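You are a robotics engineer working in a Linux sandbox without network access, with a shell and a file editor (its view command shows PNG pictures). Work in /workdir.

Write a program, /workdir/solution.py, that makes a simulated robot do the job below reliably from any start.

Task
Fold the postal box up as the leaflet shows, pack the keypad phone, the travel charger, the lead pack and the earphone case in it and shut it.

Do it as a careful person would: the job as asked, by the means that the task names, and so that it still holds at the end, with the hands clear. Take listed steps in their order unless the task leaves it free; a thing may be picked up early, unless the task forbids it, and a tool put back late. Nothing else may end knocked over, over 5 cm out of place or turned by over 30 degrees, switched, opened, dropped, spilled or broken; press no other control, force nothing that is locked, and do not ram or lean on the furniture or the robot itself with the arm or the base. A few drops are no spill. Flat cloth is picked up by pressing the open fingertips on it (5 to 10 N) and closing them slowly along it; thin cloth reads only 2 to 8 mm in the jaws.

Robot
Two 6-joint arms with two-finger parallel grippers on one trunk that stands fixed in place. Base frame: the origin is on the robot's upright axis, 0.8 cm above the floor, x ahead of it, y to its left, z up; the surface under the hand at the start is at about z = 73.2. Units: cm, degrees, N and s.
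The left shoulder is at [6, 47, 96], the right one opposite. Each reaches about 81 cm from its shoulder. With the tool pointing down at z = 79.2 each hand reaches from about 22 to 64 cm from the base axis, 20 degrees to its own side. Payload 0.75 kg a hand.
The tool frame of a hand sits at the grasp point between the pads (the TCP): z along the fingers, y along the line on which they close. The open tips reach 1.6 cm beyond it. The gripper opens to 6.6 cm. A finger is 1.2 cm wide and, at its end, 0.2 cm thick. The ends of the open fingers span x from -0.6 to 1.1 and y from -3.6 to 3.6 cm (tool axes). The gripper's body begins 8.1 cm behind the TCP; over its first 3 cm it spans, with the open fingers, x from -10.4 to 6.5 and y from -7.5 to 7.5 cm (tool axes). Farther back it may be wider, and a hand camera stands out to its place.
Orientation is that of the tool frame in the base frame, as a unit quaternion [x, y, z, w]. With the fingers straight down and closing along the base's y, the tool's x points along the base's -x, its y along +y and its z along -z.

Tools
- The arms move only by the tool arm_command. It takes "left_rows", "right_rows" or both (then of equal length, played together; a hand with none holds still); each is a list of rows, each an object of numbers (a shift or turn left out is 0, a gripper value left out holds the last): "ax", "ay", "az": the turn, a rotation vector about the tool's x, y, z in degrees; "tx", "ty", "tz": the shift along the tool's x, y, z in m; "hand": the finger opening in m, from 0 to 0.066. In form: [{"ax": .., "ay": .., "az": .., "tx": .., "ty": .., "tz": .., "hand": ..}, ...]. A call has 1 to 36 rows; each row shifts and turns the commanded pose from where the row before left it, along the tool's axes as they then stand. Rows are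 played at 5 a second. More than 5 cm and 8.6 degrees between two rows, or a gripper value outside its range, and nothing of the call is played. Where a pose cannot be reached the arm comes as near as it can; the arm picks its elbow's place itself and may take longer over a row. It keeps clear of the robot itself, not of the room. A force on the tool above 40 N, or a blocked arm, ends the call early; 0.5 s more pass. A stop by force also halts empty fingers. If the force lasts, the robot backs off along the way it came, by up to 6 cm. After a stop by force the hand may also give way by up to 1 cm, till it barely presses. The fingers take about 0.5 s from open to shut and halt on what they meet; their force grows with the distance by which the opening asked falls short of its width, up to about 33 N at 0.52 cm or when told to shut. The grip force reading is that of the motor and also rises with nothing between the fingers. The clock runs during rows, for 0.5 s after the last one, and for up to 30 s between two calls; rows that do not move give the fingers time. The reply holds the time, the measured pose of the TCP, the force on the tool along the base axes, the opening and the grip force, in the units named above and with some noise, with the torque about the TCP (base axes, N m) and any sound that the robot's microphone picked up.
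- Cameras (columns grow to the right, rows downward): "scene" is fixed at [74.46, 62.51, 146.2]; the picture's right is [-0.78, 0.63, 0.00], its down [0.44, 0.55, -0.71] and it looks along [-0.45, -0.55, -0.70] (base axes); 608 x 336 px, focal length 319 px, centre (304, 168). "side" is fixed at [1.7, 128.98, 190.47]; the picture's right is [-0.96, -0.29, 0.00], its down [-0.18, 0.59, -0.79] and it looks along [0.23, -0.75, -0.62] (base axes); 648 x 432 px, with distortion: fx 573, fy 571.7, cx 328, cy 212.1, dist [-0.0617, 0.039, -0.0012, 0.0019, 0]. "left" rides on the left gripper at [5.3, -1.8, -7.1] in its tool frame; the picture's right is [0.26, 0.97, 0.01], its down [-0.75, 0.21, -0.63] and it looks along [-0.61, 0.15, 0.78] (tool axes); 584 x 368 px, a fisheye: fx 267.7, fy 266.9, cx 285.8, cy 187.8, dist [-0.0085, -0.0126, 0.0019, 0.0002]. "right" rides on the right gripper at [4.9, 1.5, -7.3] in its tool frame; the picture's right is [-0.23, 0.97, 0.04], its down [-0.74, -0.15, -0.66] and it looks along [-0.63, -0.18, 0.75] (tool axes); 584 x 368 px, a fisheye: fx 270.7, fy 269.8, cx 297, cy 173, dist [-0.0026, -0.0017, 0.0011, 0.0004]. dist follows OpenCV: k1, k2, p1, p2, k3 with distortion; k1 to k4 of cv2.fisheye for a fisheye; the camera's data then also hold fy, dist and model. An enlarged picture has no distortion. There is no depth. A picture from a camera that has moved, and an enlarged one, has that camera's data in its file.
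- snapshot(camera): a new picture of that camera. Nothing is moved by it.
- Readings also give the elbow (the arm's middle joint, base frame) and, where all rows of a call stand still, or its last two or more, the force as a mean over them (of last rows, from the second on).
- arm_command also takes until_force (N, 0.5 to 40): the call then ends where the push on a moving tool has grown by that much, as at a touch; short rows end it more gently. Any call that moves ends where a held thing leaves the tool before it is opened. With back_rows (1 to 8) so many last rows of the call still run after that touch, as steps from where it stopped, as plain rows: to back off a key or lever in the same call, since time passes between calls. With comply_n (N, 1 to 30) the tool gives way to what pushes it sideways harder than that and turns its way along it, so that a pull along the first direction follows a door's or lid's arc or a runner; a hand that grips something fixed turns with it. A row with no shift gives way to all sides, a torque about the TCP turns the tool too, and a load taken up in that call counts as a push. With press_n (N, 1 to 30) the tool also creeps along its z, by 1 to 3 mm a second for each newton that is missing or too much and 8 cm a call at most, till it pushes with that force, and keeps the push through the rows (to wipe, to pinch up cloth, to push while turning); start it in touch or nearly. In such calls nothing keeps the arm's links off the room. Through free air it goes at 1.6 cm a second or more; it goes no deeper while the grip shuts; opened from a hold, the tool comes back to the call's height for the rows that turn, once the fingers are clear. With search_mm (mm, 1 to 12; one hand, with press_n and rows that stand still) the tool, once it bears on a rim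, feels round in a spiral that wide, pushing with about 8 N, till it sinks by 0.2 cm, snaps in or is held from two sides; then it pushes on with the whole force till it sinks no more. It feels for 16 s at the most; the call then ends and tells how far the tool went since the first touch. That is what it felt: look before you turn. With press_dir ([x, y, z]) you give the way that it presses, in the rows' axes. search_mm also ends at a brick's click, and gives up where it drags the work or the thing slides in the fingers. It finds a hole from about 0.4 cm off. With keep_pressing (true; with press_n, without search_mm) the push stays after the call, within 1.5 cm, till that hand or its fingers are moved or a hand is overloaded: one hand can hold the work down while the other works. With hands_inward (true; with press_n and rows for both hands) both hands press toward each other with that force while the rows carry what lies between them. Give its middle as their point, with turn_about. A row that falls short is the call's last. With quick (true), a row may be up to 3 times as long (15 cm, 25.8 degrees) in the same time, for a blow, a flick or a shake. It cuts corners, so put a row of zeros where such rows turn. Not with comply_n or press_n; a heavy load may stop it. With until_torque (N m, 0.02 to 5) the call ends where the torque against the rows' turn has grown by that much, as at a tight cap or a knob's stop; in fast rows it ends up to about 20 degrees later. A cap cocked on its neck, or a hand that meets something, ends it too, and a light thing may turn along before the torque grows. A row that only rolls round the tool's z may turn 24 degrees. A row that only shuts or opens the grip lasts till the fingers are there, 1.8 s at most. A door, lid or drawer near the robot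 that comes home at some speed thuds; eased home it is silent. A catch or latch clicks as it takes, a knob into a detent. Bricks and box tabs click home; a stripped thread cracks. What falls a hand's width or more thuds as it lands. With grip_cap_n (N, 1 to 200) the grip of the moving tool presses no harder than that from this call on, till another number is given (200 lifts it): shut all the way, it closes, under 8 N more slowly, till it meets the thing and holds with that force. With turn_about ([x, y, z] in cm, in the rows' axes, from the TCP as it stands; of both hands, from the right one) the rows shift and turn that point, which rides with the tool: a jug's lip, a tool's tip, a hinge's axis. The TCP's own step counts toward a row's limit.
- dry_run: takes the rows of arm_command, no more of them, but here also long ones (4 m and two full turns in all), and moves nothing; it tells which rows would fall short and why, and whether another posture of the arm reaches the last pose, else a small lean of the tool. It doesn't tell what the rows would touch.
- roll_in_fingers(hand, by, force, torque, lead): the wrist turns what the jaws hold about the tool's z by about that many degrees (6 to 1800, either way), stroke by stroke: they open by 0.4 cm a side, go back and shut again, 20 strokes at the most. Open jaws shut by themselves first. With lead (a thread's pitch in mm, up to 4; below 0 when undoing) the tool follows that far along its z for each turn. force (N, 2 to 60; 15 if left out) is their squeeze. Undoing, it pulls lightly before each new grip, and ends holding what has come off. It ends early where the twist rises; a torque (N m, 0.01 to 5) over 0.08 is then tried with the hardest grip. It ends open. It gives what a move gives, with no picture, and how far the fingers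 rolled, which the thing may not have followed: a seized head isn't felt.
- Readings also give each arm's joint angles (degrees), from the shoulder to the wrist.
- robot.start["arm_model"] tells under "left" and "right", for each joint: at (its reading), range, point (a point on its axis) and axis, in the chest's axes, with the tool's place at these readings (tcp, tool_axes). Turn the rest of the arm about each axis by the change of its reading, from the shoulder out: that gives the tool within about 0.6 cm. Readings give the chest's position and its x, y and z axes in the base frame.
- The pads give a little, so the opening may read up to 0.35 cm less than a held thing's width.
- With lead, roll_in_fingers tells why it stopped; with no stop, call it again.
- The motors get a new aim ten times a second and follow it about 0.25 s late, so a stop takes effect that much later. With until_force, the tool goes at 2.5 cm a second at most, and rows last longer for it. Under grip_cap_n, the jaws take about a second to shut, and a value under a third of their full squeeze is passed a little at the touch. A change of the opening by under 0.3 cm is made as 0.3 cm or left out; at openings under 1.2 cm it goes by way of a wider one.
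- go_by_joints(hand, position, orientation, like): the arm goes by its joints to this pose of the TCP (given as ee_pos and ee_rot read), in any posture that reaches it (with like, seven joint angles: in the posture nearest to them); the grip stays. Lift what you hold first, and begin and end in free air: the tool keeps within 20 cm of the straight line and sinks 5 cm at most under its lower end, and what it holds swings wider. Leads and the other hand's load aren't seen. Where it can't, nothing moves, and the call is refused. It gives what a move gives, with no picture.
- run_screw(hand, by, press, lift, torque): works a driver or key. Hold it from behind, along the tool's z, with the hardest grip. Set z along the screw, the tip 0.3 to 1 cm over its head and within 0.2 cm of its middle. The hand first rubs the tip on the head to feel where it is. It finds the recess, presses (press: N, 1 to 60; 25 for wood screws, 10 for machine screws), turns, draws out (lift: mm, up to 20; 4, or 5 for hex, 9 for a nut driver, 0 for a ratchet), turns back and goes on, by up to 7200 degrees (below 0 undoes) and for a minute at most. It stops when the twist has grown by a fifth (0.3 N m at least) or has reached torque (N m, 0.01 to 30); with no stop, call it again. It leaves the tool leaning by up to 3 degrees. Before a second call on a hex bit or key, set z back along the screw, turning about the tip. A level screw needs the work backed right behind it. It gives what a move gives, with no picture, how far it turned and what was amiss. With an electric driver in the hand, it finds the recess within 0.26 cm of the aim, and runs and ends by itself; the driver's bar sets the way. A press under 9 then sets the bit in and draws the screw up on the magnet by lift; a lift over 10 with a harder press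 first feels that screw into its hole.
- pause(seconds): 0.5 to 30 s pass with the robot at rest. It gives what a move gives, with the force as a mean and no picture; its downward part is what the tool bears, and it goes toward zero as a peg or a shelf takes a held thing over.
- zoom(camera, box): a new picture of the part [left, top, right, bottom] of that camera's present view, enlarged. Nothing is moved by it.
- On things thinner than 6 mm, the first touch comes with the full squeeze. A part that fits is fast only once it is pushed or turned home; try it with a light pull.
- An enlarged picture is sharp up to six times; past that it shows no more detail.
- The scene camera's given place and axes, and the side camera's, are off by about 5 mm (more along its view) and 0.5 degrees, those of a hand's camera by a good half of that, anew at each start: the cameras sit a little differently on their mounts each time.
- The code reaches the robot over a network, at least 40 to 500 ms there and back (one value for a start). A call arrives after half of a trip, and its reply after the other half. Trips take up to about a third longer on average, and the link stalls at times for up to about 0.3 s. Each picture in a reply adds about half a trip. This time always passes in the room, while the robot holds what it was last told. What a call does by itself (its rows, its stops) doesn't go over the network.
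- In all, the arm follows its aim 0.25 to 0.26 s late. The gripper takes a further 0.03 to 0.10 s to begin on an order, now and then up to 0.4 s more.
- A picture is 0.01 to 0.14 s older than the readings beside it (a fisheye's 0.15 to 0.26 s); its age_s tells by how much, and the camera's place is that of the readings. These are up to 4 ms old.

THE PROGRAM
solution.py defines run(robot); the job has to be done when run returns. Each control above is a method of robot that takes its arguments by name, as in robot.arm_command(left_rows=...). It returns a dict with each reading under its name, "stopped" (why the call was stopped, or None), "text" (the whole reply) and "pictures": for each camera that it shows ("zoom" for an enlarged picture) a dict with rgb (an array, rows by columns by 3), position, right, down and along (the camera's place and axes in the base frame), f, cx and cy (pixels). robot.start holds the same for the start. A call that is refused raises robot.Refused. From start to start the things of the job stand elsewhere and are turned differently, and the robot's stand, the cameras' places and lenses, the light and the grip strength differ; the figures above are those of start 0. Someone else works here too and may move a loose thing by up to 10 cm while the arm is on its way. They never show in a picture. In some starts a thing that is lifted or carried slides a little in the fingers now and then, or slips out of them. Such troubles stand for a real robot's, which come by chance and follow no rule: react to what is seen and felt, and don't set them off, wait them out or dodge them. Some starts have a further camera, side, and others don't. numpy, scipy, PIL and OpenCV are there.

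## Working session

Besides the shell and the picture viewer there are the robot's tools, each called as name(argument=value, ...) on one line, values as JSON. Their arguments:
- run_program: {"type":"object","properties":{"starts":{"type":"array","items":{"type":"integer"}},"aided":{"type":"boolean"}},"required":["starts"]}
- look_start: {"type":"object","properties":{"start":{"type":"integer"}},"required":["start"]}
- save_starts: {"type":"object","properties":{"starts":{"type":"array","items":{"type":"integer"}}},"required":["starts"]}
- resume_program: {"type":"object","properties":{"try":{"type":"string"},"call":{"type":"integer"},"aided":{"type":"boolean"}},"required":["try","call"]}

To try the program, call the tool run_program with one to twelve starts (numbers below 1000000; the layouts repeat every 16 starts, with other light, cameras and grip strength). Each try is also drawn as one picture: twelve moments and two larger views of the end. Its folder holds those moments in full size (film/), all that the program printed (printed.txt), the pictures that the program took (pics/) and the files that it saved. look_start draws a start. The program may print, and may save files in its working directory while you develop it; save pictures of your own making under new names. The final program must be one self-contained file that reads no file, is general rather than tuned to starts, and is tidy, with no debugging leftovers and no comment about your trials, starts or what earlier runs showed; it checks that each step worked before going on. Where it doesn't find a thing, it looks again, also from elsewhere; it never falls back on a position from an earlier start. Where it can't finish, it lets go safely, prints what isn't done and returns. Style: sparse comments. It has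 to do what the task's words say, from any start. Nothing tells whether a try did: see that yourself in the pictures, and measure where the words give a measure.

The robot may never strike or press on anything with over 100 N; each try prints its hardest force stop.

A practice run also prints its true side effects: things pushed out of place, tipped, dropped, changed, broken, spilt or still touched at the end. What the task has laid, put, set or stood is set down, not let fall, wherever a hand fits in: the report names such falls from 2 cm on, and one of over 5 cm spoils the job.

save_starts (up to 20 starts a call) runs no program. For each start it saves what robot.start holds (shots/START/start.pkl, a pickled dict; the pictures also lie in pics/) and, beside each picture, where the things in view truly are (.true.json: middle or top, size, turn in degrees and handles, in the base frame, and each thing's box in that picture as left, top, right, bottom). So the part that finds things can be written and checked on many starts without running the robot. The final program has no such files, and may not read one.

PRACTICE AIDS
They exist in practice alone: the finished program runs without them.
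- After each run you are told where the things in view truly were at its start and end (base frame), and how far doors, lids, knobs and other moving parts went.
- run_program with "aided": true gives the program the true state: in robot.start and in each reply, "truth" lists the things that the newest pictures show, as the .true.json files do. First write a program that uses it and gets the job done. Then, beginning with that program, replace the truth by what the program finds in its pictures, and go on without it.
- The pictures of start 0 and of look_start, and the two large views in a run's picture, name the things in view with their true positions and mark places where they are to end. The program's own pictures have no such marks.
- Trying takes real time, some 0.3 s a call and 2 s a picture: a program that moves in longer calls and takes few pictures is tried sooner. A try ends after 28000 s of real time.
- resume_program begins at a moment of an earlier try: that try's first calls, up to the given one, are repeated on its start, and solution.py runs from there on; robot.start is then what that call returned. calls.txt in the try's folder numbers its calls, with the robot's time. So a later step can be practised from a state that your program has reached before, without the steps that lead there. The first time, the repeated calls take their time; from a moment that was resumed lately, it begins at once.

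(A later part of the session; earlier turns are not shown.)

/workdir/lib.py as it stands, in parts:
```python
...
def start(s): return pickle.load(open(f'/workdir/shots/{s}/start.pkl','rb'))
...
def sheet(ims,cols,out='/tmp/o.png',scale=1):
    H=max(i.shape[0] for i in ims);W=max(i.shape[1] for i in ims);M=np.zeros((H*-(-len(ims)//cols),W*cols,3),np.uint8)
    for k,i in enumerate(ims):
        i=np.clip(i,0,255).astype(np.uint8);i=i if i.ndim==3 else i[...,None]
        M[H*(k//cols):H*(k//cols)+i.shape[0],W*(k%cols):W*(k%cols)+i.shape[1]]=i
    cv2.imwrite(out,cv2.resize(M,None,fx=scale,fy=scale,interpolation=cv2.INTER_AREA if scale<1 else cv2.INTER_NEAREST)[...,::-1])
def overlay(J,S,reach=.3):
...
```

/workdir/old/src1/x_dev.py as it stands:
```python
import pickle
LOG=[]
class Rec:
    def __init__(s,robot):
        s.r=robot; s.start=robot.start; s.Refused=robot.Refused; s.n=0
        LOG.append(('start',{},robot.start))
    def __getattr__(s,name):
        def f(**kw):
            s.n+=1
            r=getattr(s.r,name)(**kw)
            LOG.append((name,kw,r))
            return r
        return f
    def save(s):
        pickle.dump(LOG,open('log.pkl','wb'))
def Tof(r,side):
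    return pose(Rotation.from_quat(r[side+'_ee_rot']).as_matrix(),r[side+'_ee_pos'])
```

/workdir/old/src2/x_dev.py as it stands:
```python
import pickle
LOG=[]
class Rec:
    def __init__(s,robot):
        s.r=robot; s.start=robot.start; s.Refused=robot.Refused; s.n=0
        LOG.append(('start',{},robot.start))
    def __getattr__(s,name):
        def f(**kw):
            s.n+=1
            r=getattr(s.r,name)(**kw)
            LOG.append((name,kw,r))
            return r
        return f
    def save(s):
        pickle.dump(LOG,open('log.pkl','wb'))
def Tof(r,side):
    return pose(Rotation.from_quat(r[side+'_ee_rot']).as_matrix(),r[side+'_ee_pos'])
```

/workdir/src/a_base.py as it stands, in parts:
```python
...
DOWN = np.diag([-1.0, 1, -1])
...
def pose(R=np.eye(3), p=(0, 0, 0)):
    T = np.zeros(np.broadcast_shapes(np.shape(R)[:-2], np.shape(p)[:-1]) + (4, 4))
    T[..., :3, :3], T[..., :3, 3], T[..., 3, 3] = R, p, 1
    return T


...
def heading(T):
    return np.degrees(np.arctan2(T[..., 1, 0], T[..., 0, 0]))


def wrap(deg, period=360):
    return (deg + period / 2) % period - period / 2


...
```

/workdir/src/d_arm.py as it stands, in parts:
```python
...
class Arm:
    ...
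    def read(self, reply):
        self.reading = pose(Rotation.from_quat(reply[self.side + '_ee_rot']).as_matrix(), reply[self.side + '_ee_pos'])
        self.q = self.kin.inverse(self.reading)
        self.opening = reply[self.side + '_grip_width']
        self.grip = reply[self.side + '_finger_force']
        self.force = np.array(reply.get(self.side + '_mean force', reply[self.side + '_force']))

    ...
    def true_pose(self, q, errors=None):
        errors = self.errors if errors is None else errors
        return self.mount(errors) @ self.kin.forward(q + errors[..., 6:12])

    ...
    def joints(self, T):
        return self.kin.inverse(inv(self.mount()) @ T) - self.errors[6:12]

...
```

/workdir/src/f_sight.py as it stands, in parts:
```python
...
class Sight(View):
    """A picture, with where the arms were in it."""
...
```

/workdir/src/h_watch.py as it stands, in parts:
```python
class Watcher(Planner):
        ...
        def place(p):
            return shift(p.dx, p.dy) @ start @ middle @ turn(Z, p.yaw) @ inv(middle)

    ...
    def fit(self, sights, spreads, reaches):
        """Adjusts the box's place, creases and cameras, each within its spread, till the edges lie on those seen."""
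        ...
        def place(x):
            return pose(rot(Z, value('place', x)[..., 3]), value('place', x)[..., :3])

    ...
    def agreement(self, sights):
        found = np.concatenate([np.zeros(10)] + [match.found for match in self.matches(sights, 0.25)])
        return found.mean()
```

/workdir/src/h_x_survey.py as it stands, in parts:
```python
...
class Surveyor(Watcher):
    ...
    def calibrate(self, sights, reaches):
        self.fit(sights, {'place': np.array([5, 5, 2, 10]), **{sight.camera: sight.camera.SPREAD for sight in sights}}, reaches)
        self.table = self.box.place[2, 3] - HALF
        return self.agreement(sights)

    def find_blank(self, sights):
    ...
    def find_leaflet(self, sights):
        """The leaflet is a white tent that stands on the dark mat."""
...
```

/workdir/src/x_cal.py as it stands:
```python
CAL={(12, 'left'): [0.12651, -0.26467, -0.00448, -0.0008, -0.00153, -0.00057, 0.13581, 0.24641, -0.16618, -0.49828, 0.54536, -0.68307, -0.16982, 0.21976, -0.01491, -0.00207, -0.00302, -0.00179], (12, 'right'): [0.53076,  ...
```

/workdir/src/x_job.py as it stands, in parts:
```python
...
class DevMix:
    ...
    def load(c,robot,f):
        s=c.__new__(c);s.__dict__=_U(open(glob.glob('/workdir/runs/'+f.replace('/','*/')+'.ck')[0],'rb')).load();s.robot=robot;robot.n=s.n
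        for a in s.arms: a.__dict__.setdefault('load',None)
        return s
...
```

```bash
cd /workdir; cat src/g_moves.py src/i_fold.py
```

```text
# One moment of a move, in the box's frame: the working hand, the creases as bent then, the push that it takes.
Stage = namedtuple('Stage', 'pose opening bent push point way lift', defaults=(None, np.zeros(3), None, np.zeros(3), np.eye(4)))
CREASE_STIFFNESS = 0.009
SPIN = (0, 180)


def hand(frame, pitch, spin=0):
    """The tool with its fingertips about a frame's origin, closing along its y and tilted about that line."""
    return frame @ shift(z=0.5 * abs(sin(pitch))) @ turn(Y, pitch) @ pose(DOWN) @ turn(Z, spin) @ shift(-0.28, 0, -TIP_Z)


def set_after(bend):
    return 0.6 * max(bend - 15, 0)


def bend_for(set_angle):
    return 15 + set_angle / 0.6


def spring(box, name, angle):
    return CREASE_STIFFNESS * WIDTH[name] * max(angle - max(box.angles[name], set_after(angle)), 0)


def on_panel(box, name, bent, p):
    """The tool with a panel's edge between its jaws."""
    angle = {**box.angles, **bent}[name]
    return hand(box.crease(name, bent) @ turn(X, angle - 90) @ shift(p.along, 0, LENGTH[name] - 2.6), p.pitch, p.spin)


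class Press:
    """Shut fingers that hold a flat panel on the table."""

    def __init__(self, xs, ys, force=30):
        self.ranges = dict(hold_x=xs, hold_y=ys, hold_turn=(-270, 0, 270), hold_lean=(-35, 0, 35), hold_pitch=(-40, 0, 40))
        self.force = force

    @staticmethod
    def pose(p):
        return hand(shift(p.hold_x, p.hold_y, HALF) @ turn(Z, p.hold_turn) @ turn(X, p.hold_lean), p.hold_pitch)


class Sweep:
    """A fingertip takes a flat panel up by its cut edge, gets under it and carries it round its crease."""

    def __init__(self, box, name, hold, to, top=28, thrust=None):
        self.box, self.name, self.hold, self.to, self.top = box, name, hold, to, top
        self.thrust = thrust or 2.2 * WIDTH[name] / LENGTH[name]
        self.last, self.first_lean, self.upright, self.narrow = name, -4, 110, 3.0
        self.ranges = dict(along=(-3.2, 0, 3.2), pitch=(-35, 0, 35), lean=(-36, -30, -20), last_lean=(-25, -8, -2), spin=SPIN)

    def bent(self, angle):
        return {self.name: angle}

    def edge(self, bent=None):
        """The cut edge in the crease's frame, and the slope of the panel that it belongs to."""
        T = inv(self.box.crease(self.name)) @ self.box.crease(self.last, bent)
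        T = T @ turn(X, {**self.box.angles, **(bent or {})}[self.last])
        return apply(T, (0, LENGTH[self.last], -HALF)), (np.degrees(np.arctan2(T[2, 1], T[1, 1])) + 45) % 360 - 45

    def stage(self, p, bent, lean, thrust=0, lift=0, depth=0, opening=WIDE, inner=False):
        """The edge lies on a finger, depth from its tip; on a panel steeper than the finger, the tip pushes."""
        crease, (edge, angle) = self.box.crease(self.name), self.edge(bent)
        slope, panel = np.maximum(angle, (114 if inner else 84) + lean), crease[:3, :3] @ rot(X, angle)
        tip = edge + vec(p.along, -depth * cos(slope), -depth * sin(slope))
        tip[..., 2] = np.maximum(tip[..., 2], -HALF - 0.17 * sin(lean))
        frame = crease @ pose(p=tip) @ turn(X, lean) @ shift(y=opening / 2 if inner else -opening / 2)
        return Stage(hand(frame, p.pitch, p.spin), opening, bent, panel @ (0, -thrust, lift), apply(crease, tip), panel[:, 2])

    def flat(self):
        return self.edge()[0][2] < 0.4

    def beside(self, p):
        stage = self.stage(p, {}, self.first_lean) if self.flat() else self.swung(p, self.edge()[1])
        return Stage(pose(p=0.7 * self.box.crease(self.name)[:3, 1] + 0.4 * Z) @ stage.pose, stage.opening)

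    def lifted(self, p, angle, thrust):
        return self.stage(p, self.bent(angle), p.lean + 0.7 * max(angle - 30, 0), thrust, min(angle / 12, 1) * 0.55 * self.thrust, 0.1)

    def swung(self, p, angle):
        edge, rest = self.edge()
        depth = np.interp(angle, (rest + 25, rest + 55), (min(edge[2] + HALF, 1.2), 1.2)) + np.interp(angle, (70, 110), (0, 0.5))
        bent, lean = self.bent(angle), p.lean + (p.last_lean - p.lean) * min(angle / self.upright, 1)
        lift = spring(self.box, self.last, bent[self.last]) / (LENGTH[self.last] - np.interp(angle, (60, 80), (0, depth)))
        return self.stage(p, bent, lean, np.interp(angle, (15, 45), (0.25 * self.thrust, 0)), lift, depth,
                          np.interp(angle, (90, 130), (WIDE, self.narrow)))

    def stroke(self, p):
        rest = self.edge()[1]
        return [self.swung(p, angle) for angle in np.r_[rest, np.linspace(rest, self.to, int((self.to - rest) / 5) + 2)]]

    def stages(self, p):
        return [self.beside(p)] + [self.stage(p, {}, p.lean, self.thrust)] * int(self.flat()) + [
            self.swung(p, angle) for angle in np.linspace(self.edge()[1], self.to, 4)[1:]]


class Hem(Sweep):
    """The inner wall is pushed over while the front wall stays down, so that they stay square to each other."""

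    CREASES = ('front', 'rim', 'inner')
    PATH = [(9, 9, 8), (12, 14, 11), (10, 25, 12), (9, 45, 13), (8, 85, 12), (8, 150, 8)]

    def __init__(self, box, hold, to):
        super().__init__(box, 'front', hold, to, 59, 4.0)
        self.last = 'inner'
        self.upright = 70
        self.ranges['last_lean'] = (-3, 2, 6)

    def bent(self, angle):
        """The three creases' shares of the inner wall's slope."""
        rest = [self.box.angles[name] for name in self.CREASES]
        path = np.maximum([rest] + self.PATH, rest)
        return {name: np.interp(angle, path.sum(1), column) for name, column in zip(self.CREASES, path.T)}


class Roll(Sweep):
    """One finger raises the front wall and backs it while the other turns the inner wall down inside."""

    # The inner fingertip's distance from the wall and its height, the lean, two creases, the push inward and down.
    PATH = [(3.1, 6.1, -35, 70, 0, 3, 0), (3.1, 5.0, -24, 88, 3, 1, 3), (3.1, 3.8, -8, 92, 25, 0, 6),
            (3.1, 1.9, 8, 92, 55, 0, 5), (3.0, 0.15, 16, 92, 58, 0, 4), (0.84, 0.35, 16, 80, 100, -2, 0)]

    def __init__(self, box, hold):
        super().__init__(box, 'front', hold, 89, thrust=7.0)
        self.first_lean, self.upright, self.narrow = -26, 85, WIDE
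        self.ranges.update(lean=(-40, -34, -28), last_lean=(-42, -37, -34))

    def rolled(self, p, t):
        inside, height, lean, rim, inner, inward, down = (np.interp(t, range(len(self.PATH)), row) for row in zip(*self.PATH))
        crease, tip = self.box.crease('front'), vec(p.along, -inside, height)
        opening = max((inside + 0.2) / cos(lean), (inside + 0.2) * cos(lean) + (5 - height) * sin(lean - 6))
        return Stage(hand(crease @ pose(p=tip) @ turn(X, lean) @ shift(y=opening / 2), p.pitch, p.spin), opening,
                     {'front': 90, 'rim': rim, 'inner': inner}, crease[:3, :3] @ (0, -inward, -down), apply(crease, tip),
                     -Z if t <= 4 else -crease[:3, 1])

    def stroke(self, p):
        return super().stroke(p) + [self.stage(p, self.bent(self.to), p.last_lean, 0, 4, 1.2, opening) for opening in (5.9, 5.2, 4.5)]

    def stages(self, p):
        return super().stages(p) + [self.rolled(p, 4)]


class Lid(Sweep):
    """The lid raises the back wall, and then comes over the tray."""

    def __init__(self, box, hold, to):
        super().__init__(box, 'back', hold, to, 45, 3.5)
        self.last, self.first_lean = 'lid', -38
        self.ranges.update(lean=(-50, -44, -38), last_lean=(-48, -40, -20))

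    def bent(self, angle):
        lid = max(angle - 90, self.box.angles['lid'])
        return {'back': angle - lid, 'lid': lid}

    def swung(self, p, angle):
        lean = p.lean + (p.last_lean - p.lean) * np.interp(angle, (90, 180), (0, 1))
        depth = min(np.interp(angle, (60, 135, 160), (2.2, 4, 7)), 1.2 * self.edge(self.bent(angle))[0][2])
        return self.stage(p, self.bent(angle), lean, 0, 0.8, depth)


class Guide:
    """Shut fingers that come in from the front."""

    ranges = dict(hold_way=(-45, 0, 45), hold_turn=(-270, 0, 270), hold_lean=(38, 45, 52))

    @staticmethod
    def pose(p, y=-9.3, z=3.2):
        return shift(0, y, z) @ turn(Z, p.hold_way) @ turn(X, p.hold_lean) @ hand(turn(Z, p.hold_turn), 0)


class Shut(Lid):
    """One finger brings the lid over while the other comes to back the box, so that the flap can be pushed in."""

    ENTRY = 155

    def __init__(self, box):
        super().__init__(box, Guide, 172)
        self.ranges = dict(along=(-0.3, 0, 0.3), pitch=(-35, 0, 35), lean=(-66, -60, -54), spin=SPIN)

    def swung(self, p, angle):
        reach, lid = np.interp(angle, (75, 125), (12.3, 5.85)), max(angle, self.ENTRY) - 90
        across, down = reach * sin(lid), reach * cos(lid) + 1.4
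        lean = p.lean + (-np.degrees(np.arctan2(down, across)) - p.lean) * np.interp(angle, (90, self.ENTRY), (0, 1))
        opening = min(np.hypot(across, down), np.interp(angle, (90, 140), (0, WIDE)))
        return self.stage(p, self.bent(angle), lean, 0, 8 / reach, LENGTH['lid'] - reach, opening, True)

    def on_flap(self, p, lid, flap, off=0):
        T = self.box.crease('flap', {'back': 90, 'lid': lid}) @ turn(X, flap)
        point = apply(T, (0, 2.3, -0.3 - off))
        push = T[:3, 2] * (off == 0) * (spring(self.box, 'flap', flap) + 2) / 2.3
        return Stage(Guide.pose(p, *point[1:]), 0, {'lid': lid, 'flap': flap}, push, point, T[:3, 2])


class Tuck:
    """A fingertip leads an ear round the end of its wall, low down: pushed higher up, the wall tips and the ear digs in."""

    ranges = dict(pitch=(14, 25, 42), last_lean=(10, 22, 28), spin=SPIN)

    def __init__(self, box, name, hold, to):
        self.box, self.name, self.hold, self.to = box, name, hold, to

    def stage(self, p, angle):
        _, _, way, outline = PANELS[self.name]
        out, end = np.sign(outline[0, 0]), way[1]
        along, onward = vec(-out * sin(angle), end * cos(angle), 0), -vec(out * cos(angle), end * sin(angle), 0)
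        tip = vec(out * SIDE_X, end * EAR_Y, 1.6) + 4.4 * along - (0.2 + 0.45 * abs(sin(angle))) * onward
        opening, lean = np.interp(angle, (60, 130), (5.5, 2.0)), np.interp(angle, (90, 150), (0, 1)) * p.last_lean
        frame = pose(p=tip) @ turn(Z, 90) @ turn(X, -out * lean) @ shift(y=out * opening / 2)
        return Stage(hand(frame, end * p.pitch, p.spin), opening, {self.name: max(angle + 10, self.box.angles[self.name])},
                     onward * spring(self.box, self.name, angle) / 4.4, tip, onward)

    def stroke(self, p, count=16):
        return [self.stage(p, angle) for angle in np.linspace(self.box.angles[self.name] - 30, self.to, count)]

    def stages(self, p):
        return self.stroke(p, 3) + [self.stage(p, 120)]


class Carry:
    """The box slides to a new place, held by a standing panel."""

    hold = None

    def __init__(self, box, handle, target, raised=None):
        self.box, self.handle, self.lift, self.raised = box, handle, inv(box.place) @ target, raised or {}
        span = max(WIDTH[handle] / 2 - 3.5, 0.3)
        self.ranges = dict(along=(-span, 0, span), pitch=(-45, 0, 45), spin=SPIN)

    def stages(self, p):
        grip = on_panel(self.box, self.handle, self.raised, p)
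        lifts = [blend(np.eye(4), self.lift, t) for t in np.linspace(0, 1, 4)]
        return [Stage(lift @ grip, 2.5, self.raised, lift=lift) for lift in lifts]


FREE = np.zeros(6)


class Folder(Surveyor):
    """Carries out the moves on the box."""

    def hover(self, arm, T, opening):
        self.travel(arm, self.box.place @ T @ shift(z=-7), opening)

    def descend(self, arm, T, short=1.2):
        self.move(arm, self.box.place @ T @ shift(z=-short))
        self.settle(arm)
        self.move(arm, self.box.place @ T, step=short / 3)
        arm.engaged = True

    def withdraw(self, arm, opening=None):
        if not arm.engaged:
            return
        if arm.push.any():
            self.move(arm, arm.goal, FREE)
        if opening is not None:
            self.jaws(arm, opening, grip_cap_n=200)
        self.move(arm, arm.goal @ shift(z=[-1.5, -7]), step=1.6)
        arm.engaged, arm.bias = False, FREE

    def press(self, move, p):
        arm, T = self.other(p.arm), move.hold.pose(p)
        self.hover(arm, T, 0)
        self.descend(arm, T)
        self.move(arm, arm.goal, wrench(-move.hold.force * Z, TIP_Z * arm.goal[:3, 2]))
        return arm

    def play(self, arm, stages, jaws=True, more=0, rest=0, step=0.7, angle=5.0):
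        """Plays stages while the other hand takes up what the table's friction cannot; returns how far it trails."""
        place, holder = self.box.place, self.other(arm)
        poses = place @ [stage.pose for stage in stages]
        points = [apply(T, TIP_Z * Z) if stage.point is None else apply(place, stage.point) for stage, T in zip(stages, poses)]
        forces = np.array([stage.push + more * stage.way for stage in stages]) @ place[:3, :3].T
        tracks = {arm: self.track(arm, poses, wrench(forces, points - poses[:, :3, 3]),
                                  [stage.opening for stage in stages] if jaws else None, step, angle)}
        if holder.engaged:
            level = np.array([push[:3] * (1, 1, 0) for _, push, _ in tracks[arm]])
            forces = holder.push[2] * Z - level * (1 - 2.5 / np.maximum(norm(level), 2.5))[:, None]
            tracks[holder] = [(holder.aim, push, None) for push in wrench(forces, TIP_Z * holder.goal[:3, 2])]
        self.send(tracks, rest)
        self.note(arm, stages[-1], more)
        return (points[-1] - apply(arm.pose @ inv(arm.goal), points[-1])) @ place[:3, :3]

    def drive(self, arm, stages, piece):
        """Plays stages piece by piece; what the hand trails by is made up partly by force and partly by way."""
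        force = lead = 0
        for i in list(range(0, len(stages), piece)) + [-1, -1]:
            part = stages[i:][:piece]
            soft = arm.give(arm.aim, wrench(self.box.place[:3, :3] @ part[-1].way))[1]
            miss = self.play(arm, part, more=np.clip(force + lead / soft, -5, 14))
            lag = miss @ part[-1].way
            if part[-1] is stages[-1] and lag < 0.15 or norm(miss) > 2.5 and lag < 0:
                break
            share = 1 / (1 + 25 * soft ** 2)
            force, lead = force + 0.7 * lag * (1 - share) / soft, lead + 0.7 * lag * share
        return miss

    def prepare(self, move):
        p = self.stance(move)
        if p.fault > 0.6:
            self.carry(self.place_for(move)[0])
            p = self.stance(move)
        return p

    def lift(self, move, p):
        """Takes a flat panel up by friction, far enough for its edge to stay off the table."""
        arm = p.arm
        for thrust in move.thrust * np.array([1, 1.2, 1.4, 1.2, 1.6]):
            if not move.flat():
                return
            self.descend(arm, move.beside(p).pose)
            flat = move.stage(p, {}, move.first_lean, 0, -6)
            self.play(arm, [flat._replace(pose=shift(z=-0.4) @ move.beside(p).pose), move.stage(p, {}, move.first_lean, thrust, -6),
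                            move.stage(p, {}, p.lean, thrust, -1)], step=0.3, angle=3)
            stages = [move.lifted(p, t * move.top, thrust * min(2.5 - 2 * t, 1)) for t in np.linspace(0, 1, 16)]
            self.drive(arm, stages, 6)
            self.play(arm, [move.lifted(p, 0.7 * move.top, 0.3 * thrust), move.beside(p)], step=0.4)
            self.look()
        raise Failed(f'the {move.name} does not come up')

    def swing(self, move, p):
        if move.beside(p).opening != p.arm.asked:
            self.withdraw(p.arm)
            self.hover(p.arm, *move.beside(p)[:2])
        self.descend(p.arm, move.beside(p).pose)
        self.drive(p.arm, move.stroke(p), 4)
        sets = {name: max(set_after(angle), self.box.angles[name]) for name, angle in move.bent(move.to).items()}
        self.box.angles.update(sets)
        back = [move.swung(p, angle) for angle in np.linspace(move.to, move.edge()[1] - 15, 9)[1:]]
        self.play(p.arm, back, step=1.5)
        self.withdraw(p.arm)

    def begin(self, move):
        p = self.prepare(move)
        self.press(move, p)
        self.hover(p.arm, *move.stages(p)[0][:2])
        self.look()
        return p

    def end(self, p):
        self.withdraw(p.arm)
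        self.withdraw(self.other(p.arm))
        self.look()

    def sweep(self, move):
        p = self.begin(move)
        self.lift(move, p)
        self.swing(move, p)
        self.end(p)

    def roll(self, move):
        p = self.begin(move)
        self.lift(move, p)
        self.descend(p.arm, move.beside(p).pose)
        self.drive(p.arm, move.stroke(p), 5)
        self.drive(p.arm, [move.rolled(p, t) for t in np.linspace(0, 4, 12)], 3)
        self.heard = ''
        for _ in range(4):
            self.play(p.arm, [move.rolled(p, t) for t in np.linspace(4, 5, 6)])
            self.jaws(p.arm, 0, rest=4)
            self.send({p.arm: [(p.arm.aim, FREE, p.arm.opening + wider) for wider in np.repeat((0.35, 0.7, 1.05), 3)]})
            if self.heard:
                break
        self.withdraw(p.arm, 3.8)
        self.end(p)

    def take(self, arm, T):
        self.hover(arm, T, 4.0)
        self.look()
        self.descend(arm, T, 3.5)
        self.jaws(arm, 0)

    def tuck(self, move):
        p = self.begin(move)
        stages = move.stroke(p)
        self.descend(p.arm, stages[0].pose)
        self.drive(p.arm, stages[1:], 5)
        self.play(p.arm, [move.stage(p, angle)._replace(push=np.zeros(3)) for angle in (140, 110, 80)], step=1.5)
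        self.end(p)

    def carry(self, target):
        handles = [name for name in ('side+', 'side-', 'front', 'wing+', 'wing-') if self.box.angles[name] > 70]
        moves = [Carry(self.box, name, target) for name in handles]
        move, p = min(((move, self.stance(move)) for move in moves), key=lambda pair: pair[1].score)
        stages = move.stages(p)
        self.take(p.arm, stages[0].pose)
        self.play(p.arm, stages, False, step=1.2, angle=3)
        self.box.place = target
        self.withdraw(p.arm, 4.0)
        self.look()
```

```bash
cd /workdir; cat src/x_*.py; cat old/shut_tail.py; for s in 1 4 8 10 12 6; do echo == $s; cat runs/069_start$s/dev.txt | tail -5; done; cat fake.py
```

```text
CAL={(12, 'left'): [0.12651, -0.26467, -0.00448, -0.0008, -0.00153, -0.00057, 0.13581, 0.24641, -0.16618, -0.49828, 0.54536, -0.68307, -0.16982, 0.21976, -0.01491, -0.00207, -0.00302, -0.00179], (12, 'right'): [0.53076, -0.1911, 0.05766, 0.00095, -0.00261, 0.00029, 0.06955, 0.1536, 0.14612, -0.1584, 1.26543, 0.00828, -0.27429, -0.09272, -0.52204, 0.00151, -0.00372, -0.00254], (6, 'left'): [0.46623, 0.02803, -0.18389, -0.00399, 0.01006, 0.00209, -0.51953, -0.37763, -0.35425, 2.2354, 1.60172, 1.57278, -0.02514, 0.26676, -0.63874, -0.00055, -0.00305, -0.00343], (6, 'right'): [0.14425, -0.31181, -0.11762, 0.00338, 0.00384, -0.00199, -0.49466, -0.10195, -0.37114, 1.93003, 0.96885, 0.37216, -0.14302, -0.17928, -0.20196, 0.00147, -0.00142, -0.00051]}
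import pickle
from scipy.optimize import least_squares
LOG=[]
class Rec:
    def __init__(s,robot):
        s.r=robot; s.start=robot.start; s.Refused=robot.Refused; s.n=0
        LOG.append(('start',{},robot.start))
    def __getattr__(s,name):
        def f(**kw):
            s.n+=1
            r=getattr(s.r,name)(**kw)
            LOG.append((name,kw,r))
            return r
        return f
    def save(s):
        pickle.dump(LOG,open('log.pkl','wb'))
def Tof(r,side):
    return pose(Rotation.from_quat(r[side+'_ee_rot']).as_matrix(),r[side+'_ee_pos'])
import io, time, traceback
def show(p): return ' '.join(f'{k.replace("hold_","h")}={v:.1f}' if k!='arm' else v.side for k,v in vars(p).items())
def tname(k):
    n=k.replace('postal box ','').replace('lid ','').replace('wall top','rim').replace(' wall','')
    if n.startswith('left '): n=n[5:]+'-'
    if n.startswith('right '): n=n[6:]+'+'
    return n
class _P(pickle.Pickler):
    def persistent_id(s,o):
        if isinstance(o,type) and globals().get(o.__name__) is o and o.__module__==Rec.__module__: return o.__name__
class _U(pickle.Unpickler):
    def persistent_load(s,n): return globals()[n]
class DevMix:
    verbose=1;watch=()
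    def ck(s,name):
        r=s.robot;s.n=r.n;s.robot=None;_P(open(name+'.ck','wb')).dump(s.__dict__);s.robot=r;print('CK',name,r.n,'t=%.0f'%s.reply['clock'])
    @classmethod
    def load(c,robot,f):
        s=c.__new__(c);s.__dict__=_U(open(glob.glob('/workdir/runs/'+f.replace('/','*/')+'.ck')[0],'rb')).load();s.robot=robot;robot.n=s.n
        for a in s.arms: a.__dict__.setdefault('load',None)
        return s
    def stance(s,move):
        p=super().stance(move);isinstance(move,Carry) or print(' plan',type(move).__name__,getattr(move,'name',''),show(p));return p
    def place_for(s,move):
        T,p=super().place_for(move);print(' place',T[:2,3].round(1),heading(T).round(),'fault %.1f'%p.fault);return T,p
    def tangles(s,r):
        return {tname(t['name']):t['now'] for t in r.get('truth',[]) if 'now' in t and t['name'].startswith('postal')}
    def note(s,arm,stage,more=0):
        A=s.tangles(s.reply);e=s.box.place[:3,:3].T@(arm.pose[:3,3]-arm.goal[:3,3])
        b=[t for t in s.reply.get('truth',[]) if t['name']=='postal box']
        bb=' box %s %s %s'%((b[0]['centre']-s.box.place[:3,3]).round(1),round(wrap(b[0]['yaw']-heading(s.box.place))),b[0]['tilt']) if b else ''
        if s.verbose: print('   ',' '.join('%.0f/%.0f'%(v,A.get(k,np.nan)) for k,v in (stage.bent or {}).items()),'|',' '.join('%.0f'%A.get(k,np.nan) for k in s.watch),'e',e.round(1),'w',arm.opening,'m%.1f'%more,bb if s.verbose>1 else '',s.heard)
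class Dev(DevMix,Folder):
    def zoomat(s,p,r,cam='scene'):
        V=s.cams[cam];p=apply(s.box.place,p);u=V.pixels(p);w=r*V.f[0]/norm(p-V.T[:3,3])
        s.reply=dict(s.reply,truth=s.robot.zoom(camera=cam,box=[int(max(u[0]-w,0)),int(max(u[1]-w*.7,0)),int(min(u[0]+w,V.w)),int(min(u[1]+w*.7,V.h))])['truth'])
    def look(s):
        s.zoomat(*s.focus)
        r=s.reply;A=s.tangles(r);s.box.angles.update(A);P=[];Q=[];yaw=None
        for t in r['truth']:
            n=tname(t['name'])
            if n in ('side+','side-','front','back','lid','flap','rim','inner'): P.append(s.box.crease(n)[:3,3]);Q.append(t['pivot'])
            if t['name']=='postal box': P.append((0,0,0));Q.append(t['centre']);yaw=t['yaw']
        yaw=heading(s.box.place) if yaw is None else yaw
        x=least_squares(lambda x:np.r_[(apply(pose(rot(Z,x[2]),(x[0],x[1],0)),P)-Q)[:,:2].ravel(),(x[2]-yaw)*.01],[*Q[0][:2],yaw]).x
        s.box.place=pose(rot(Z,x[2]),(x[0],x[1],s.box.place[2,3]))
        print('  look',x.round(1),' '.join('%s=%.0f'%kv for kv in A.items() if abs(kv[1])>1))
def fresh(robot,st):
    J=Dev(robot);world(J,st);J.cams={k:View(v) for k,v in robot.start['pictures'].items()};J.focus=((0,-6,0),16)
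    for a in J.arms: a.errors=np.array(CAL[st,a.side])
    return J
def run(robot):
    import sys
    robot=Rec(robot);so=sys.stdout;sys.stdout=open('dev.txt','w')
    try: main(robot)
    except Exception: traceback.print_exc(limit=-2,file=so)
    finally: robot.save();sys.stdout.close();sys.stdout=so
base=Press((-7,0,7),(-6,0,6));lid=Press((-7,0,7),(16,21.7,27));lid2=Press((-7,0,7),(17.5,20,24))
def aimcam(J,arm,target,eye,opening=0):
    best=None
    for roll in range(-180,180,15):
        z=unit(np.array(target,float)-eye);x=unit(np.cross(z,Z));C=J.box.place@pose(np.array([x,np.cross(z,x),z]).T,eye)@turn(Z,roll)
        T=C@inv(arm.camera)
        c,q=J.hand_cost(arm,T,opening,J.box.solids(None,J.box.place),room=1);o=J.other(arm)
        c=c+J.crowding(arm.balls(q,opening),o.balls(o.aim,o.opening))+.001*np.abs(q-arm.aim).max()
        if best is None or c<best[0]: best=(c,T)
    return best
def handzoom(J,arm,p,r):
    V=J.cams[arm.side];C=arm.camera_pose(arm.q);p=apply(J.box.place,p);u=V.pixels(p,C);w=r*V.f[0]/norm(p-C[:3,3])
    print('zoom',u,w)
    J.robot.zoom(camera=arm.side,box=[int(np.clip(u[0]-w,0,V.w-50)),int(np.clip(u[1]-w,0,V.h-50)),int(np.clip(u[0]+w,50,V.w)),int(np.clip(u[1]+w,50,V.h))])
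import json, glob
_LEAF=[((181,78),(325,104)),((581,82),(725,84)),((1019,90),(1163,104)),((1504,93),(1640,55)),((162,418),(308,400)),((594,360),(738,374)),((997,392),(1133,345)),((1506,358),(1650,364)),((221,634),(366,635)),((581,678),(724,686)),((1030,678),(1177,665)),((1487,646),(1630,674)),((176,941),(320,942)),((664,940),(809,944)),((1054,928),(1191,966)),((1494,946),(1637,920))]
_EDGE=[((35,219),(442,224)),((520,250),(884,192)),((900,262),(1290,212)),((1380,237),(1768,218)),((50,555),(442,530)),((490,522),(884,484)),((930,555),(1320,463)),((1380,476),(1768,530)),((43,751),(442,797)),((490,835),(884,778)),((915,836),(1326,758)),((1380,800),(1768,836)),((45,1075),(440,1077)),((500,1091),(884,1065)),((935,1075),(1326,1090)),((1370,1104),(1768,1070))]
def _xy(p,s): return np.array([90-(p[1]-289*(s//4))/3.4,65-(p[0]-442*(s%4))/3.4])
def _quad(pp,s,deep,inset=0):
    a,b=_xy(pp[0],s),_xy(pp[1],s);d=unit(b-a);n=np.array([-d[1],d[0]])
    return np.array([a+inset*n,b+inset*n,b+(deep-inset)*n,a+(deep-inset)*n])
def world(rig,s):
    b=json.load(open('/workdir/boxposes.json'))[str(s)];s%=16
    rig.box=Box(pose(rot(Z,np.degrees(b[3])),b[:3]));rig.table=b[2]-.14
    rig.top=_quad(_EDGE[s],s,65)
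    rig.fixtures=[prism(_quad(_LEAF[s],s,19.3,i),0,rig.table+h) for i,h in ((0,8),(2.9,17),(6,26.5))]
def main(robot):
    J=Dev.load(robot,'065/d');p=J.p;mv=J.mv;a=p.arm;h=J.other(a);P=J.box.place
    def st(t,f): return mv.stage(p,mv.bent(t),-34,0,f,16.31-5.85,6.2,True)
    def go(t,f,hp,hf):
        s=st(t,f);J.send({a:J.track(a,P@s.pose,wrench(P[:3,:3]@s.push,P[:3,:3]@(s.point-s.pose[:3,3])),s.opening,step=.4),h:J.track(h,P@Guide.pose(p,*hp),wrench(-hf*Z),step=.4)});J.note(a,s)
    go(172,1.5,(-8.3,5.0),2)
    for t,f in ((175,2),(178,3),(181,3),(183,4)): go(t,f,(-8.3,5.0),3)
    J.look();J.ck('a')
    for t in (181,178,174,170,160,150): go(t,0,(-8.3,5.0),3)
    J.look()
    J.move(a,shift(z=10)@a.goal,FREE);J.note(h,mv.swung(p,180))
    J.move(h,shift(z=[0,10])@h.goal,FREE,step=.7);J.look();robot.pause(seconds=20);J.look()
== 1
0.9323797139141743
0.9563033651431442
0.941710062153536
== 4
0.9110320284697508
0.9336283185840708
0.8606385457935213
== 8
0.78125
0.8170036288232244
0.7863411520663794
== 10
0.8253968253968254
0.8537084398976982
0.8389585342333655
== 12
0.7222222222222222
0.7029837251356239
0.7136758893280633
== 6
0.9202334630350194
0.9347734011012283
0.9125245505363347
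# offline smoke test: python fake.py START  (ideal arms, no contacts)
import sys,pickle,os,numpy as np,traceback
os.makedirs('/tmp/fk',exist_ok=True);os.chdir('/tmp/fk')
sys.path.insert(0,'/workdir');import solution as S
class Fake:
    class Refused(Exception): pass
    def __init__(s,st): s.start=pickle.load(open(f'/workdir/shots/{st}/start.pkl','rb'));s.n=0
def send(self,tracks,rest=0,**o):
    for arm,track in tracks.items():
        o=arm.divided([arm.order(*step) for step in track])
        for row in arm.rows(o,len(o)): assert np.isfinite(list(row.values())).all()
        arm.q=arm.aim;arm.opening=arm.asked
S.Rig.send=send
cnt=[0]
def look(s):
    cnt[0]+=1
    for k,v in getattr(s,'lastbent',{}).items(): s.box.angles[k]=max(s.box.angles[k],S.set_after(v))
def note(s,arm,stage,more=0):
    b=s.__dict__.setdefault('lastbent',{})
    for k,v in (stage.bent or {}).items(): b[k]=max(b.get(k,0),v)
S.Dev.look=look;S.DevMix.note=note;S.DevMix.ck=lambda s,n:None
try: S.main(Fake(int(sys.argv[1])))
except Exception: traceback.print_exc(limit=-3)
```

```bash
cd /workdir; cat >> lib.py <<'EOF'
class _R:
    class Refused(Exception): pass
def replay(run,cls=None):
    L=pickle.load(open(glob.glob(f'/workdir/runs/{run}/log.pkl')[0],'rb'));r=_R();r.start=L[0][2]
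    J=(cls or Folder)(r);S=[Sight(r.start['pictures'][c.side],c,J.arms) for c in J.stands+J.arms];J.n0=len(S)
    cams={c.side:c for c in J.stands+J.arms}
    for s in S: s.truth=r.start.get('truth')
    for name,kw,rep in L[1:]:
        if 'left_ee_pos' in rep:
            for a in J.arms: a.read(rep)
        if name in('snapshot','zoom'):
            S.append(Sight(list(rep['pictures'].values())[0],cams[kw['camera']],J.arms));S[-1].truth=rep.get('truth')
    return J,S,L
EOF
cat > /tmp/t.py <<'EOF'
exec(open('/workdir/lib.py').read());exec(open('/workdir/src/x_cal.py').read())
for s in (6,12,1,4,8,10):
    J,S,L=replay(f'069_start{s}')
    J.find_blank(S[:J.n0]);J.find_leaflet(S[:J.n0]);n=len(S)-24
    t0=time.time();J.calibrate(S[:n],(2,1,.6,.4));a=J.calibrate(S,(2.5,2,1.5,1,.6,.4,.25))
    d=J.fit(S,{'place': np.array([5, 5, 2, 10]), **{sight.camera: sight.camera.SPREAD for sight in S}},(.25,))
    b=[t for t in L[0][2]['truth'] if t['name']=='postal box'][0]
    print(s,'agree %.2f'%a,'t %.1f'%(time.time()-t0),'place err',J.box.place[:3,3]-b['centre'],wrap(heading(J.box.place)-b['yaw']).round(2),'sd',d['place'])
    for arm in J.arms:
        print('  ',arm.side,arm.errors/arm.SPREAD)
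        if (s,arm.side) in CAL:
            for p in ((42,0,76),(35,15*arm.sign,76),(50,20*arm.sign,76)):
                q=arm.joints(pose(DOWN,p));print('     diff',(arm.true_pose(q,np.array(CAL[s,arm.side]))-arm.true_pose(q))[:3,3])
    print('   per sight',np.array([J.agreement([x]) for x in S]))
    if s==4: sheet(overlay(J,S[-24:]),6,scale=.55)
print(json.dumps(L[0][2]['truth'])[:3000])
EOF
python /tmp/t.py
```

```text
6 agree 0.93 t 1.9 place err [-0.21  0.04  0.17] -0.26 sd [0.24 0.27 0.25 0.2 ]
   left [ 0.68  0.34  0.29 -0.32  1.57  0.35 -0.72 -0.55 -0.49  1.13  0.76  0.82 -0.1   0.64 -1.56  0.24 -0.73 -0.81]
     diff [ 0.19 -0.11 -0.22]
     diff [ 0.18 -0.12 -0.25]
     diff [ 0.17 -0.12 -0.27]
   right [-0.05 -0.62  0.    0.48  0.27 -0.31 -0.64 -0.1  -0.6   0.96  0.49  0.21 -0.36 -0.51 -0.49  0.18 -0.07  0.04]
     diff [ 0.16 -0.1  -0.17]
     diff [ 0.14 -0.1  -0.16]
     diff [ 0.14 -0.11 -0.2 ]
   per sight [0.93 0.89 0.84 0.9  0.93 0.92 0.95 0.93 0.86 0.9  0.87 0.73 0.86 0.86 0.88 0.84 0.84 0.89 0.91 0.75 0.87 0.87 0.92 0.89 0.88 0.88 0.89 0.91 0.89 0.91 0.91 0.87 0.9  0.89]
12 agree 0.69 t 1.9 place err [-0.22  0.11 -0.06] -0.69 sd [0.25 0.27 0.26 0.21]
   left [ 0.2  -0.07 -0.09  0.23  0.05 -0.2   0.41  0.21 -0.37 -0.24  0.29 -0.35 -0.48  0.52  0.05 -0.4  -0.51 -0.29]
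     diff [ 0.21 -0.1   0.05]
     diff [ 0.14 -0.11  0.04]
     diff [ 0.11 -0.09  0.04]
   right [ 0.25  0.36 -0.15 -0.18 -0.05 -0.13 -0.27 -0.15  0.15 -0.09  0.68 -0.02 -0.83 -0.28 -1.46  0.07 -0.53 -0.36]
     diff [ 0.16 -0.15  0.01]
     diff [ 0.23 -0.19  0.04]
     diff [ 0.25 -0.09  0.02]
   per sight [0.73 0.68 0.58 0.85 0.71 0.64 0.72 0.65 0.65 0.57 0.64 0.5  0.72 0.84 0.56 0.58 0.55 0.5  0.57 0.44 0.64 0.66 0.74 0.74 0.71 0.68 0.64 0.61 0.57 0.61 0.45 0.77 0.77 0.74]
1 agree 0.94 t 1.9 place err [-0.04 -0.06  0.02] -0.48 sd [0.25 0.26 0.25 0.18]
   left [-1.33  0.3   0.07 -0.28 -0.13  0.3  -0.62  0.12 -0.24  1.22 -0.85  0.4  -0.03 -0.13 -0.13 -0.57 -1.1  -1.01]
   right [ 0.74 -0.04 -0.11 -0.48 -0.48  0.1   0.2  -0.06  0.17 -0.49  0.71 -0.05  0.42 -0.07 -0.06  0.05 -0.11 -0.12]
   per sight [0.94 0.91 0.8  0.88 0.95 0.94 0.96 0.93 0.83 0.91 0.88 0.86 0.87 0.91 0.93 0.9  0.9  0.9  0.85 0.88 0.88 0.87 0.89 0.9  0.87 0.87 0.84 0.88 0.87 0.87 0.87 0.85 0.9  0.88]
4 agree 0.87 t 1.7 place err [ 0.01 -0.22 -0.03] -0.22 sd [0.27 0.27 0.26 0.19]
   left [-0.79  0.01  0.15 -0.24  0.58  0.43 -0.88 -0.09 -0.53  1.65 -0.43 -1.45 -0.3  -0.25 -0.87 -0.37 -0.24  0.13]
   right [-0.14  0.14 -0.02 -0.6   1.02  0.6   1.21 -0.28  0.02 -2.1   0.16  0.13  0.16 -1.31  1.11 -1.1   0.04  0.19]
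   per sight [0.87 0.84 0.89 0.79 0.94 0.84 0.92 0.78 0.77 0.76 0.81 0.86 0.73 0.85 0.79 0.85 0.79 0.78 0.67 0.81 0.88 0.81 0.8  0.69 0.85 0.76 0.79 0.83 0.71 0.74 0.72 0.89 0.83 0.84]
8 agree 0.80 t 1.9 place err [0.06 0.15 0.11] 0.01 sd [0.26 0.27 0.25 0.16]
   left [ 0.34 -0.19  0.51  0.7  -1.36 -0.24  0.5   0.51  0.13 -0.59  0.06  0.73  0.02  0.08 -0.39  1.13  0.68  0.4 ]
   right [ 0.05 -0.15  0.07  0.38 -0.8  -0.19 -0.39  0.59 -0.44  0.61  0.2  -0.74 -0.01  0.04 -0.08 -0.42  0.29  0.08]
   per sight [0.84 0.78 0.58 0.77 0.87 0.8  0.86 0.76 0.73 0.78 0.83 0.81 0.69 0.89 0.78 0.79 0.87 0.76 0.8  0.72 0.8  0.83 0.64 0.71 0.64 0.53 0.73 0.73 0.65 0.77 0.74 0.67 0.75 0.75]
10 agree 0.85 t 1.9 place err [-0.55  0.31  0.03] -0.14 sd [0.25 0.25 0.25 0.19]
   left [-0.35 -0.4   0.15  0.94  0.63 -0.4   0.81 -0.27 -0.03 -1.42  0.66 -1.95 -0.16  0.2   1.04 -0.11 -1.14 -0.43]
   right [ 0.23  0.24 -0.26  0.21  0.42  0.2   0.4  -0.44  0.13 -0.22  0.6   1.1   0.05  0.44 -1.6  -0.06  0.43  0.59]
   per sight [0.78 0.77 0.81 0.8  0.84 0.93 0.81 0.86 0.9  0.69 0.83 0.74 0.89 0.82 0.72 0.78 0.87 0.89 0.89 0.8  0.85 0.67 0.78 0.76 0.84 0.89 0.73 0.71 0.8  0.82 0.78 0.88 0.75 0.63]
[{"name": "postal box", "centre": [41.3, 9.3, 73.8], "size": [22.3, 17.3, 0.3], "yaw": -175.0, "tilt": 0, "foot_top_z": [73.6, 73.9]}, {"name": "keypad phone", "centre": [30.0, 34.4, 74.4], "size": [4.5, 10.4, 1.6], "yaw": 60.0, "tilt": 0, "foot_top_z": [73.6, 75.3]}, {"name": "postal box inside", "top": [41.3, 9.1, 73.9], "size": [19.6, 13.6], "yaw": -175.0}, {"name": "travel charger", "centre": [53.8, -35.7, 74.7], "size": [3.7, 6.9, 2.2], "yaw": 140.0, "tilt": 0, "foot_top_z": [73.6, 75.8]}, {"name": "lead pack", "centre": [40.4, -37.0, 74.7], "size": [4.7, 10.0, 2.1], "yaw": 15.0, "tilt": 0, "foot_top_z":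 [73.6, 75.7]}, {"name": "earphone case", "centre": [43.9, 41.1, 74.7], "size": [5.1, 5.7, 2.2], "yaw": -177.0, "tilt": 0, "foot_top_z": [73.6, 75.8]}, {"name": "postal box right lid wing", "centre": [30.5, -13.7, 73.8], "handles": [[29.2, -15.0, 73.8]], "moves": "turns", "axis": [-0.08, 1.0, 0.0], "pivot": [32.4, -13.3, 73.8], "now": 0.0, "shut_open": [90.0, 0.0]}, {"name": "postal box lid", "centre": [43.0, -12.4, 73.8], "moves": "turns", "axis": [-1.0, -0.08, 0.0], "pivot": [42.4, -4.2, 73.8], "now": 0.0, "shut_open": [90.0, 0.0]}, {"name": "postal box right back ear", "centre": [28.6, -2.9, 73.8], "handles": [[29.2, -4.9, 73.8]], "moves": "turns", "axis": [-1.0, -0.08, 0.0], "pivot": [28.3, -0.1, 73.8], "now": 0.0, "shut_open": [90.0, 0.0]}, {"name": "postal box back wall", "centre": [42.2, -1.8, 73.8], "moves": "turns", "axis": [-1.0, -0.08, 0.0], "pivot": [42.0, 0.6, 73.8], "now": -0.0, "shut_open": [90.0, 0.0]}, {"name": "postal box lid flap", "centre": [43.9, -22.5, 73.8], "handles": [[44.0, -23.8, 73.8]], "moves": "turns", "axis": [-1.0, -0.08, 0.0], "pivot": [43.7, -20.5, 73.8], "now": 0.0, "shut_open": [90.0, 0.0]}, {"name": "postal box right front ear", "centre": [26.8, 19.4, 73.8], "handles": [[27.0, 21.7, 73.8]], "moves": "turns", "axis": [1.0, 0.08, 0.0], "pivot": [27.0, 16.4, 73.8], "now": -0.0, "shut_open": [90.0, 0.0]}, {"name": "postal box front wall", "centre": [40.4, 20.4, 73.8], "moves": "turns", "axis": [1.0, 0.08, 0.0], "pivot": [40.6, 17.9, 73.8], "now": -0.0, "shut_open": [90.0, 0.0]}, {"name": "postal box right side", "centre": [27.7, 8.2, 73.8], "moves": "turns", "axis": [-0.08, 1.0, 0.0], "pivot": [30.2, 8.4, 73.8], "now": 0.0, "shut_open": [90.0, 0.0]}, {"name": "postal box wall top", "centre": [40.1, 23.1, 73.8], "moves": "turns", "axis": [1.0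, 0.08, 0.0], "pivot": [40.2, 22.8, 73.8], "now": -0.0, "shut_open": [90.0, 0.0]}, {"name": "postal box inner wall", "centre": [39.9, 25.9, 73.8], "handles": [[39.8, 27.5, 73.8]], "moves": "turns", "axis": [1.0, 0.08, 0.0], "pivot": [40.1, 23.5, 73.8], "now": -0.0, "shut_open": [90.0, 0.0]}]
```

View /tmp/o.png

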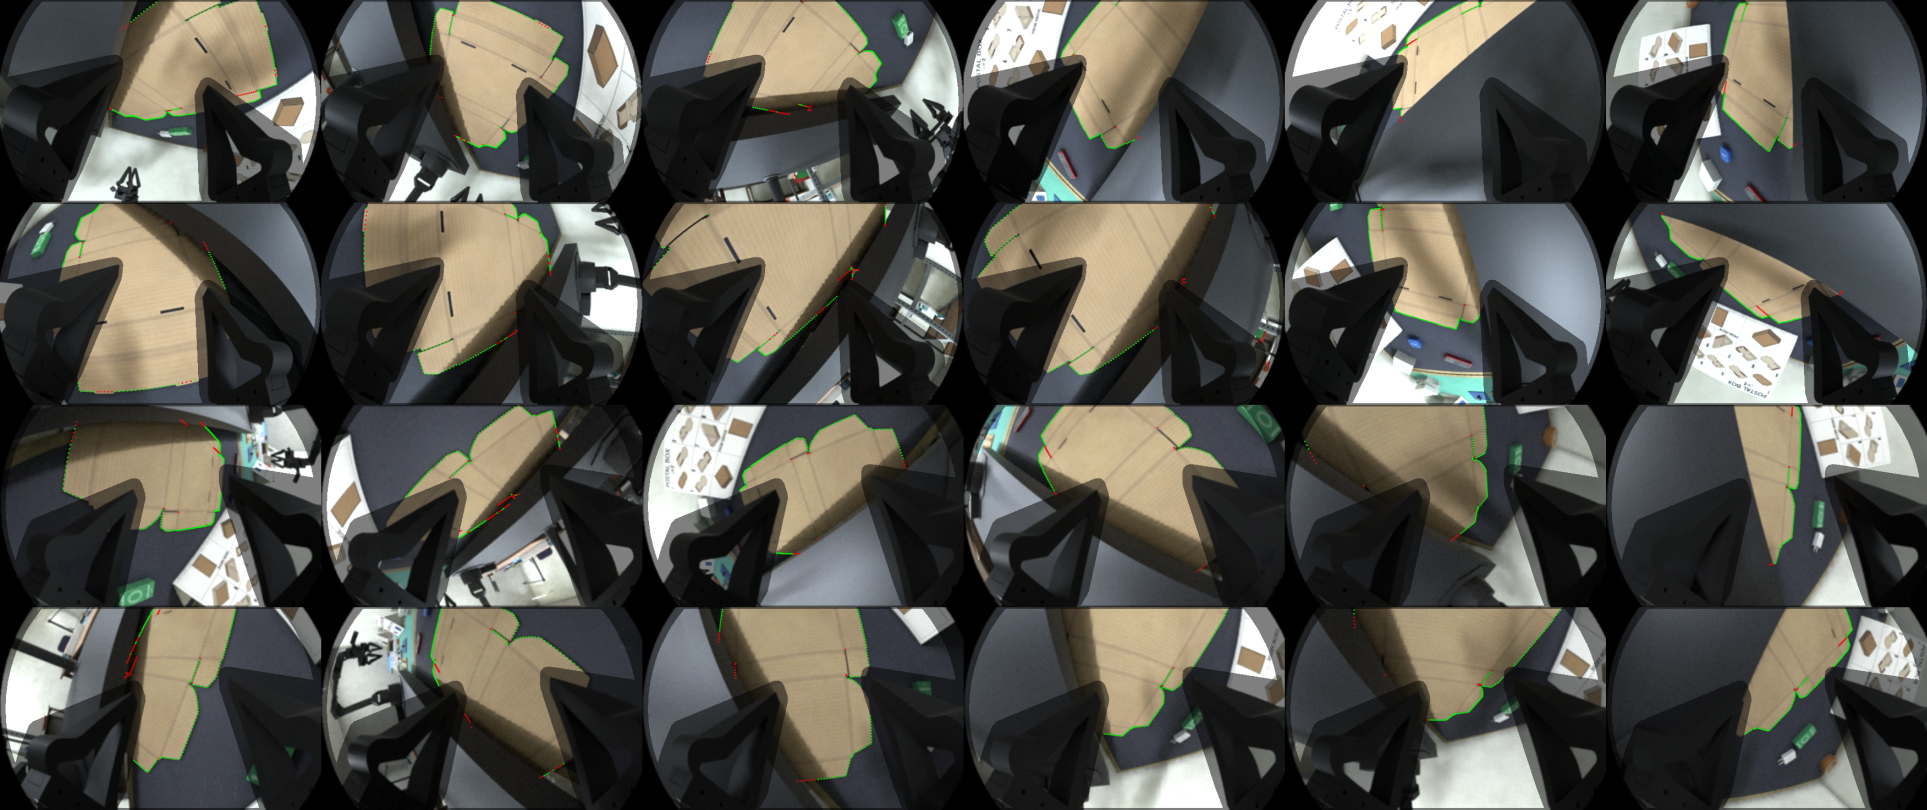

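```bash
cd /workdir; cat >> lib.py <<'EOF'
def surveyed(s):
    J,S,L=replay(f'069_start{s}')
    J.find_blank(S[:J.n0]);J.find_leaflet(S[:J.n0]);n=len(S)-24
    J.calibrate(S[:n],(2,1,.6,.4));J.calibrate(S,(2.5,2,1.5,1,.6,.4,.25));return J,S,L
EOF
cat > /tmp/t.py <<'EOF'
exec(open('/workdir/lib.py').read())
J,S,L=surveyed(12)
T=[S[i] for i in (3,9,11,19,26,30)]
sheet([cv2.resize(i,(584,368)) for i in overlay(J,T)+[t.card*255 for t in T]],3,scale=1)
EOF
python /tmp/t.py
```

```text
(no output)
```

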